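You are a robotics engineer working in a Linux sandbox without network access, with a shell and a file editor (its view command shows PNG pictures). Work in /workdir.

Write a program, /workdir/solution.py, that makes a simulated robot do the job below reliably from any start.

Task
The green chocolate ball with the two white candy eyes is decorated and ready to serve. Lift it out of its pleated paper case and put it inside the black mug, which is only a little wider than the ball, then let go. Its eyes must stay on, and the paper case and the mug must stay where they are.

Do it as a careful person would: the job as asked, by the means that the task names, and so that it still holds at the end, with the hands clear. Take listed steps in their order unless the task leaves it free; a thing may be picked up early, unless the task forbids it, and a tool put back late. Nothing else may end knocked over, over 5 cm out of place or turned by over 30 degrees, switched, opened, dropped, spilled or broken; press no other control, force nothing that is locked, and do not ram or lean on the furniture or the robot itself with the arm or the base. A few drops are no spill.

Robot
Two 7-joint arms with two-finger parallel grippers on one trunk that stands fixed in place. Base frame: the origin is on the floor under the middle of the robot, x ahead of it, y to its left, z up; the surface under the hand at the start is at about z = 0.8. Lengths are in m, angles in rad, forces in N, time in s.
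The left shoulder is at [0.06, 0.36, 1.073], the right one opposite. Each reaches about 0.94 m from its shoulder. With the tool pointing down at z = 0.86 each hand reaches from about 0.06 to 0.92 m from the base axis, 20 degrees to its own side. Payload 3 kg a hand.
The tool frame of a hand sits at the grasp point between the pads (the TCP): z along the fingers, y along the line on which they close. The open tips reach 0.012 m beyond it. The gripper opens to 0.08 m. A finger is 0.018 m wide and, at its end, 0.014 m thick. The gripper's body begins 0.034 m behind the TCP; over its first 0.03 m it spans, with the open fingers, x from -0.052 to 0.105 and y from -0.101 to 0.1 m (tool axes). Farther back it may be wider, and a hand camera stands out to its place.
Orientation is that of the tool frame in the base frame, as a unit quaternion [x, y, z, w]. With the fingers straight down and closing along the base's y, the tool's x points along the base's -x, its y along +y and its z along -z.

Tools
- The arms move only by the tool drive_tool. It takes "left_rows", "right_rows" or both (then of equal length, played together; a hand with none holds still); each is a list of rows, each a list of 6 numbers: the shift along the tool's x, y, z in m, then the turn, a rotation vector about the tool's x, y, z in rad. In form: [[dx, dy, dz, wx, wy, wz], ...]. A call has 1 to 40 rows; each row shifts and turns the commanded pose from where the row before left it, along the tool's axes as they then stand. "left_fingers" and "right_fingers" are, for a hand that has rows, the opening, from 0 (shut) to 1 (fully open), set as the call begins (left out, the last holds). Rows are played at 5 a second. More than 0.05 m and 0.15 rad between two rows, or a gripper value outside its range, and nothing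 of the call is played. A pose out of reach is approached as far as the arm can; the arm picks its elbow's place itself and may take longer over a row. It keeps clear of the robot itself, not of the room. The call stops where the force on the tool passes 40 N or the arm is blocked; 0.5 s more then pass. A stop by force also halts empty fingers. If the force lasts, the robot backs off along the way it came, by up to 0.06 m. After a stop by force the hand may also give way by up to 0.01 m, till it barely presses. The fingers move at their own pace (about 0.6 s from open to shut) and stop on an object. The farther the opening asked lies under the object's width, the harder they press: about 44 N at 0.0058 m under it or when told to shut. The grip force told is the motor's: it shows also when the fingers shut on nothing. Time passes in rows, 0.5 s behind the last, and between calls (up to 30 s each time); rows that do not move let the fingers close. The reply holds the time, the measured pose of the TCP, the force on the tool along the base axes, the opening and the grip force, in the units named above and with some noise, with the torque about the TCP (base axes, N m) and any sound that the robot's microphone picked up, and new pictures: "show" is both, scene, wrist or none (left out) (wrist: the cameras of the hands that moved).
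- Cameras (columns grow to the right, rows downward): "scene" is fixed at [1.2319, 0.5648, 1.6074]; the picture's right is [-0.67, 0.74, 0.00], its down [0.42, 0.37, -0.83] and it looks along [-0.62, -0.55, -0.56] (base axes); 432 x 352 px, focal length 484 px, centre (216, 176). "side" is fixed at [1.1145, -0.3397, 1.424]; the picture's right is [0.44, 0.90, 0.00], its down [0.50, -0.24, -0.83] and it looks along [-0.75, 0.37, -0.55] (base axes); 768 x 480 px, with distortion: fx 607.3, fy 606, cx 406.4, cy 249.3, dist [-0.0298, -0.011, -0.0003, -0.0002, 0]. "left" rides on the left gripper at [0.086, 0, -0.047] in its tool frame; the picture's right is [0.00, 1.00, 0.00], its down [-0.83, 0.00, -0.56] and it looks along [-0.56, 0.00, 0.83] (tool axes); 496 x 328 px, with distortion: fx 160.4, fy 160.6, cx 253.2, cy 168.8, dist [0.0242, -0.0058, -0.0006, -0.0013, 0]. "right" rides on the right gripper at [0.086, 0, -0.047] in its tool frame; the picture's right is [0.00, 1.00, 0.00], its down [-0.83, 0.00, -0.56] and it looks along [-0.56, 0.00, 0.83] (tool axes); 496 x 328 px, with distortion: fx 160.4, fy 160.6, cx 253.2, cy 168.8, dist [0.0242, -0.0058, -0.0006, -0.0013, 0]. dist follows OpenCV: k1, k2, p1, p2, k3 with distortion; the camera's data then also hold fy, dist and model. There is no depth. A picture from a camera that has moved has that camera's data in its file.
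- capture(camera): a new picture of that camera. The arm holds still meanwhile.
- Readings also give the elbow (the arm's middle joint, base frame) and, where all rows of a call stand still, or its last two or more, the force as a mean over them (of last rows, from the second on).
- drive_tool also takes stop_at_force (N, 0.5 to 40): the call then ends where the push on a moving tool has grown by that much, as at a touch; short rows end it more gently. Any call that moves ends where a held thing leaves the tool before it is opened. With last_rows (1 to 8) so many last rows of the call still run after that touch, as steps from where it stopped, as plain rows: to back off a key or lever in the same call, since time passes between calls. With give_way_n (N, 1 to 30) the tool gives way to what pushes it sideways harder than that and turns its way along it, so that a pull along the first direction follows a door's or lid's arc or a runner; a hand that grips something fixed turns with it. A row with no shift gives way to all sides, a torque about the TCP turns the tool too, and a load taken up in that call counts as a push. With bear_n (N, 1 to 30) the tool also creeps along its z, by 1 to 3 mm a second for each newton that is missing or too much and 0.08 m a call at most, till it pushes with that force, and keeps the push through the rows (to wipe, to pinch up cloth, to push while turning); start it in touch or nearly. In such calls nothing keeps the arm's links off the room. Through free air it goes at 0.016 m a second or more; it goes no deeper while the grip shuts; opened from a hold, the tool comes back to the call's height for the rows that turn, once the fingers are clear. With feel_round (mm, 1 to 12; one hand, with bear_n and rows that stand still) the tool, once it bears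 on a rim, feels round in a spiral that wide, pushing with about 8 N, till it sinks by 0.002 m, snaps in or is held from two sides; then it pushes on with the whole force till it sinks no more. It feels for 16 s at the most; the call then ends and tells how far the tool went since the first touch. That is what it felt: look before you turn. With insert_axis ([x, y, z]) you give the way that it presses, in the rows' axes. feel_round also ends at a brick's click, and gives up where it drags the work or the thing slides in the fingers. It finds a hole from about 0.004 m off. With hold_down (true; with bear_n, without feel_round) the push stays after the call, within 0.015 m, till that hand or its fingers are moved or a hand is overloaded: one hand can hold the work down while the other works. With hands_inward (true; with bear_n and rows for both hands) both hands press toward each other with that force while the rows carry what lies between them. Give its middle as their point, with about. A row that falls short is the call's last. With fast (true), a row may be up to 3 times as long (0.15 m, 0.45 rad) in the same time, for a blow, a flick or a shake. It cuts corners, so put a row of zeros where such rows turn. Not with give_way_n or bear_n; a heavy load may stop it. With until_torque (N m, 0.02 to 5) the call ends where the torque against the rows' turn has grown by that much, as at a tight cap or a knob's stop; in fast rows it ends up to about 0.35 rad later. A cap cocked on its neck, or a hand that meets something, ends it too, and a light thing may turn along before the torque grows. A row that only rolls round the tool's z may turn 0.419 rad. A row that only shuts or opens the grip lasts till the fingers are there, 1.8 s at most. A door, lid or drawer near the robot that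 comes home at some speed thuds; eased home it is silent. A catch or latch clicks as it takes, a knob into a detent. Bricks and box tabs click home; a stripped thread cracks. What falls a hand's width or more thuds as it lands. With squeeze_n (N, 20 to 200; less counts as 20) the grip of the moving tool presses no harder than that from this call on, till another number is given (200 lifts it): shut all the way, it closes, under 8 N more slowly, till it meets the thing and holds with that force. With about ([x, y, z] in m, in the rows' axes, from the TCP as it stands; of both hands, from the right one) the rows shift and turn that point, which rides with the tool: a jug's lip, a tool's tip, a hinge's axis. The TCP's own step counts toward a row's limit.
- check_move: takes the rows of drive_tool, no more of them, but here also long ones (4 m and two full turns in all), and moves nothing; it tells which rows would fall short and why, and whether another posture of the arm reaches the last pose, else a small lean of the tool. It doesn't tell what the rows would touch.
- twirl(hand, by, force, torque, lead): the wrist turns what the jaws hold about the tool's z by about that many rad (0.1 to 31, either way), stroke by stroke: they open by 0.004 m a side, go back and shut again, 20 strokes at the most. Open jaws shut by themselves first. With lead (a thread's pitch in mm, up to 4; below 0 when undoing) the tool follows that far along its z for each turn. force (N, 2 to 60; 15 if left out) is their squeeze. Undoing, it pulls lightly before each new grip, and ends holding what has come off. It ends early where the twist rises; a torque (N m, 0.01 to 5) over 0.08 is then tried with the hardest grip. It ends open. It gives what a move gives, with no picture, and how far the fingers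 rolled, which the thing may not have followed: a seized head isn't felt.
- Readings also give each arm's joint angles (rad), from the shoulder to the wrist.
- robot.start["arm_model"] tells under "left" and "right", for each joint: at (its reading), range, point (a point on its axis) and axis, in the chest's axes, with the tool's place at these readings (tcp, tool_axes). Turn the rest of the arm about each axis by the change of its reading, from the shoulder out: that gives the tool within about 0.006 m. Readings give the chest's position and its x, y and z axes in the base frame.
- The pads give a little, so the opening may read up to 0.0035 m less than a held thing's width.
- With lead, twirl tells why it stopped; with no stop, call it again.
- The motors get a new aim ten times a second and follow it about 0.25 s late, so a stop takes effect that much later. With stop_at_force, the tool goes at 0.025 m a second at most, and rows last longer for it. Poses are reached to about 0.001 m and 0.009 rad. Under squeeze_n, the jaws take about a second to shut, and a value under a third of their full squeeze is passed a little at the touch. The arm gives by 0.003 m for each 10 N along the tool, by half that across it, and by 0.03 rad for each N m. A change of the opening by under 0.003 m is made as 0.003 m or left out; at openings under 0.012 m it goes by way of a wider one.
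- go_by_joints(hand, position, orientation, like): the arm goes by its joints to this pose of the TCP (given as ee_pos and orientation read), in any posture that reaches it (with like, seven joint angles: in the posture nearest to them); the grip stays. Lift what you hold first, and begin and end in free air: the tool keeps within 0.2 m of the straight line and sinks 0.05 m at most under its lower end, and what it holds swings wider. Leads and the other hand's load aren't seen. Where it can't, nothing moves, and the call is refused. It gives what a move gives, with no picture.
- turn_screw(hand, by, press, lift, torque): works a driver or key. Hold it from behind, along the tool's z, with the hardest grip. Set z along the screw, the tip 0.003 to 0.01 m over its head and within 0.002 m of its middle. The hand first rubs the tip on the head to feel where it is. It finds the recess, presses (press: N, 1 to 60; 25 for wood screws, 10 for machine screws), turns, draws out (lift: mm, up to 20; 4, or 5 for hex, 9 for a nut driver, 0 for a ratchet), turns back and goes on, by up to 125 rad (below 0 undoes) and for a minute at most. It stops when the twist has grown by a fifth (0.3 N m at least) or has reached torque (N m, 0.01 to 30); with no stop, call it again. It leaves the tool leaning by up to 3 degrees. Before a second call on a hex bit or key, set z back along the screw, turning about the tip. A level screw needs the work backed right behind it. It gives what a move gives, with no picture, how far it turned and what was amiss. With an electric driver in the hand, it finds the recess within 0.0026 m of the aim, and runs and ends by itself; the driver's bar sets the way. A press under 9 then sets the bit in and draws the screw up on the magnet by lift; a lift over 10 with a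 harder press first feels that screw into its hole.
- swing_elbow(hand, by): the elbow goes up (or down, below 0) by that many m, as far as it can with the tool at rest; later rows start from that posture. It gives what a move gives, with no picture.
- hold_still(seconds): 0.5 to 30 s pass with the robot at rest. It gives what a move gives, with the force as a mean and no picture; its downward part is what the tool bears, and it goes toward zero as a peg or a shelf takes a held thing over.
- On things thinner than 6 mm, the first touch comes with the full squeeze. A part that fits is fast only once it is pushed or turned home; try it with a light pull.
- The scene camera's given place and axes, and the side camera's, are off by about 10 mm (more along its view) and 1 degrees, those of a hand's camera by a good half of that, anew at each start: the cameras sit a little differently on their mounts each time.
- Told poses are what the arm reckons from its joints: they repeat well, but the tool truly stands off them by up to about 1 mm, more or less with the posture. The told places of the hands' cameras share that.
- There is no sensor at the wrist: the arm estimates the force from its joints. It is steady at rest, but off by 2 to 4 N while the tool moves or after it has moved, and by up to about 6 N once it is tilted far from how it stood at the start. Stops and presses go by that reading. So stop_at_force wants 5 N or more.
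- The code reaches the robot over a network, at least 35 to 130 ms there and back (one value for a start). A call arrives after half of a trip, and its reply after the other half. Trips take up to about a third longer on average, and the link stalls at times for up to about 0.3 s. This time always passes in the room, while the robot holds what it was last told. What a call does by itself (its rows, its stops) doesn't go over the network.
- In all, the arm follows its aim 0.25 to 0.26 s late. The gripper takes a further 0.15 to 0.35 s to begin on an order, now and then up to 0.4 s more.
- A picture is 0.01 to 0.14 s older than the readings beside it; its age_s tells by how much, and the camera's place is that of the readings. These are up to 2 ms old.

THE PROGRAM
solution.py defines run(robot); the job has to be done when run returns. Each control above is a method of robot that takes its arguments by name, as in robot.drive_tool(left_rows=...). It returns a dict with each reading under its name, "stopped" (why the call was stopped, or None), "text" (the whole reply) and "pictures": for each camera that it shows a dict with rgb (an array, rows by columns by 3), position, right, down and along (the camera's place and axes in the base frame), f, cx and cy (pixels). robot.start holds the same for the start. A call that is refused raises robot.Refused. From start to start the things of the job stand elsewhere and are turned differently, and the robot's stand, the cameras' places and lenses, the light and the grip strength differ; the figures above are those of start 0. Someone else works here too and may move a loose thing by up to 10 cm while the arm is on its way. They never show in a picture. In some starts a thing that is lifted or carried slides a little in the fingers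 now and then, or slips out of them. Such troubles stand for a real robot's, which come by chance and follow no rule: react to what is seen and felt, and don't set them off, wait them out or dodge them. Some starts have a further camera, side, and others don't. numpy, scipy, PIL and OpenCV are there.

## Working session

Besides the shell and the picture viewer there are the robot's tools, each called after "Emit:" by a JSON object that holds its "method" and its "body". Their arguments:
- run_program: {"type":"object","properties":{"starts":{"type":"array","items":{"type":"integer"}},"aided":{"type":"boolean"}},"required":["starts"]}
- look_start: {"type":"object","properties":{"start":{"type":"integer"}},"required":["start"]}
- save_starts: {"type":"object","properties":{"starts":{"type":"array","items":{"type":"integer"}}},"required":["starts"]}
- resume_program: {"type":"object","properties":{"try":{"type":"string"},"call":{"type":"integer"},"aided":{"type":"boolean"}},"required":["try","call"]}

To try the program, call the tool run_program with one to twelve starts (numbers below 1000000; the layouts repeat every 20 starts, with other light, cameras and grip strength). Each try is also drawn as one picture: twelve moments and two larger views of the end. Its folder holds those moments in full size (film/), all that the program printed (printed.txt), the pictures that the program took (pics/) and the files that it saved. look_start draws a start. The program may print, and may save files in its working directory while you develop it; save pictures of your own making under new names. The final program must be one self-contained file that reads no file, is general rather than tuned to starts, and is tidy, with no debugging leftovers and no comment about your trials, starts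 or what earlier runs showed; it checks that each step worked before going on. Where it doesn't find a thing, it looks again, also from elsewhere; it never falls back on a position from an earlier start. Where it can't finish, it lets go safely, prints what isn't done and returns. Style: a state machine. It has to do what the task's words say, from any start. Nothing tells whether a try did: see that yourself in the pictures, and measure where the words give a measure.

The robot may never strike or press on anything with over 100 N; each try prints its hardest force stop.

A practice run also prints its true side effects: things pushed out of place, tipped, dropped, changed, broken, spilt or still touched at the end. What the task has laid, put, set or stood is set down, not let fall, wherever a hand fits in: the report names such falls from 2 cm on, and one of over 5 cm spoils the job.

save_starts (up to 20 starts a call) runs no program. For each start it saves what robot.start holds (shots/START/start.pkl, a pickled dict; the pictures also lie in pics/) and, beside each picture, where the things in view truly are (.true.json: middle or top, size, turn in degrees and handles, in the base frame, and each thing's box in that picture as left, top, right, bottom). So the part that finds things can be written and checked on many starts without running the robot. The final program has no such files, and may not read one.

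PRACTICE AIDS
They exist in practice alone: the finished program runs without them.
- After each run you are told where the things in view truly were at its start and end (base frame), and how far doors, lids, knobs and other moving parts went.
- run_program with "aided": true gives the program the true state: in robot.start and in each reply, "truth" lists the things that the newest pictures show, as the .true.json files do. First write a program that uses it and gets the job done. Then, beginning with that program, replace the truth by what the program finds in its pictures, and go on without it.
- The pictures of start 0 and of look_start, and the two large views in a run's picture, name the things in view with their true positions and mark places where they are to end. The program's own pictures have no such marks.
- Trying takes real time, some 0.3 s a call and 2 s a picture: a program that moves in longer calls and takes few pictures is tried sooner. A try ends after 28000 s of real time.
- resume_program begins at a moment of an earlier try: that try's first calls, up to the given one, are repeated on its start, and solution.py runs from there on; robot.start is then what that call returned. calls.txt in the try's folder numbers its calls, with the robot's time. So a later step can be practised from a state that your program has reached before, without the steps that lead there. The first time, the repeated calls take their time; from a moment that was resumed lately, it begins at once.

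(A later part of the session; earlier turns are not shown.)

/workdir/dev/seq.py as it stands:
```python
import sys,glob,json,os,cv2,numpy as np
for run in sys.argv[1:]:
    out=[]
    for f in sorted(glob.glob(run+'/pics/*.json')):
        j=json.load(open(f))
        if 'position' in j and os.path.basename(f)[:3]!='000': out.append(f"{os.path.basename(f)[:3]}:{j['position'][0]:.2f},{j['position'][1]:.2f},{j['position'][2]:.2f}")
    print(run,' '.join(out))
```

```bash
cd /workdir; for r in 040_start42012 040_start46016 040_start47017 041_start55005 041_start57007; do python dev/seq.py runs/$r | sed -E 's/ [0-9]+:[-0-9.,]+,1\.(1[2-9]|2[0-9])//g'; done
python - <<'E'
import glob,cv2,json,numpy as np,sys
sys.path.insert(0,'dev')
ims=[]
for r in sorted(glob.glob('runs/04[01]_start*')):
    f=sorted(glob.glob(r+'/pics/*.png'))[-1]; im=cv2.imread(f)[20:140,193:313]
    im=cv2.resize(np.clip((im/255)**0.5*340,0,255).astype(np.uint8),(200,200),interpolation=cv2.INTER_CUBIC); cv2.putText(im,r[14:],(2,14),0,0.5,(255,255,255),1); ims.append(im)
cv2.imwrite('v/end.png',np.vstack([np.hstack(ims[i:i+5]) for i in range(0,20,5)]))
E
cmp solution.py dev/final_v3.py && cmp solution.py runs/041_start59009/solution.py && echo final file is the tested one
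```

```text
runs/040_start42012 020:0.47,-0.20,1.10 022:0.71,0.06,1.01 025:0.71,0.06,0.93 030:0.71,0.06,0.93 032:0.57,-0.07,0.93 053:0.60,-0.02,1.02 055:0.60,-0.02,0.94 062:0.56,-0.06,0.94 064:0.44,-0.16,1.00 069:0.47,-0.20,1.10
runs/040_start46016 020:0.44,-0.02,1.10 022:0.71,0.17,1.02 025:0.71,0.17,0.94 030:0.72,0.17,0.94 032:0.57,0.10,0.94 039:0.44,-0.02,1.11 054:0.55,0.09,1.02 056:0.55,0.09,0.94 061:0.55,0.09,0.94 064:0.39,0.02,1.00 069:0.44,-0.02,1.11
runs/040_start47017 020:0.46,-0.12,1.10 022:0.74,0.10,1.02 025:0.74,0.09,0.94 034:0.47,-0.12,1.10 050:0.74,0.10,1.02 052:0.74,0.09,0.94 057:0.74,0.09,0.94 060:0.62,0.03,0.94 062:0.42,-0.07,1.00 067:0.47,-0.12,1.10
runs/041_start55005 020:0.36,0.03,1.10 022:0.68,0.07,1.02 025:0.68,0.07,0.95 030:0.68,0.08,0.94 033:0.49,0.06,0.94 053:0.50,0.08,1.02 055:0.50,0.08,0.94 064:0.36,0.03,1.11 083:0.56,0.11,1.02 085:0.56,0.12,0.94 091:0.45,0.08,0.94 094:0.31,0.08,1.00 098:0.36,0.03,1.11
runs/041_start57007 020:0.42,-0.21,1.11 022:0.68,0.09,1.02 025:0.68,0.09,0.94 030:0.68,0.09,0.94 033:0.51,-0.06,0.94 054:0.52,-0.03,1.02 057:0.52,-0.03,0.94 063:0.49,-0.06,0.94 066:0.38,-0.16,1.00 071:0.41,-0.22,1.11
final file is the tested one
```

View /workdir/v/end.png

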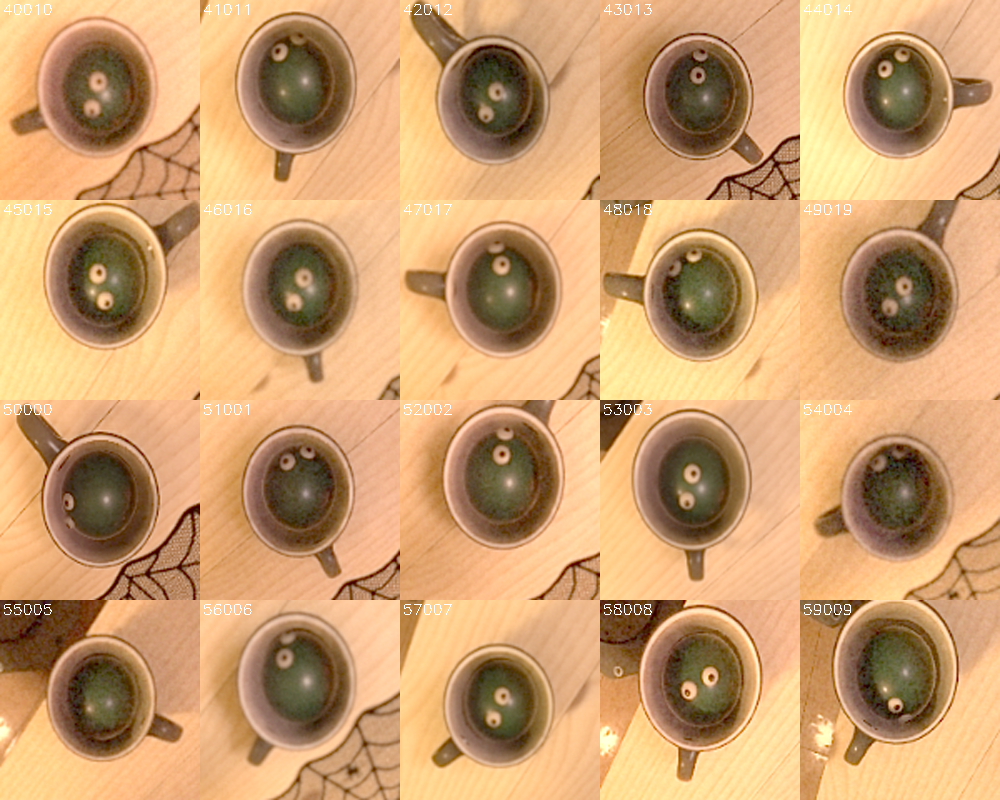

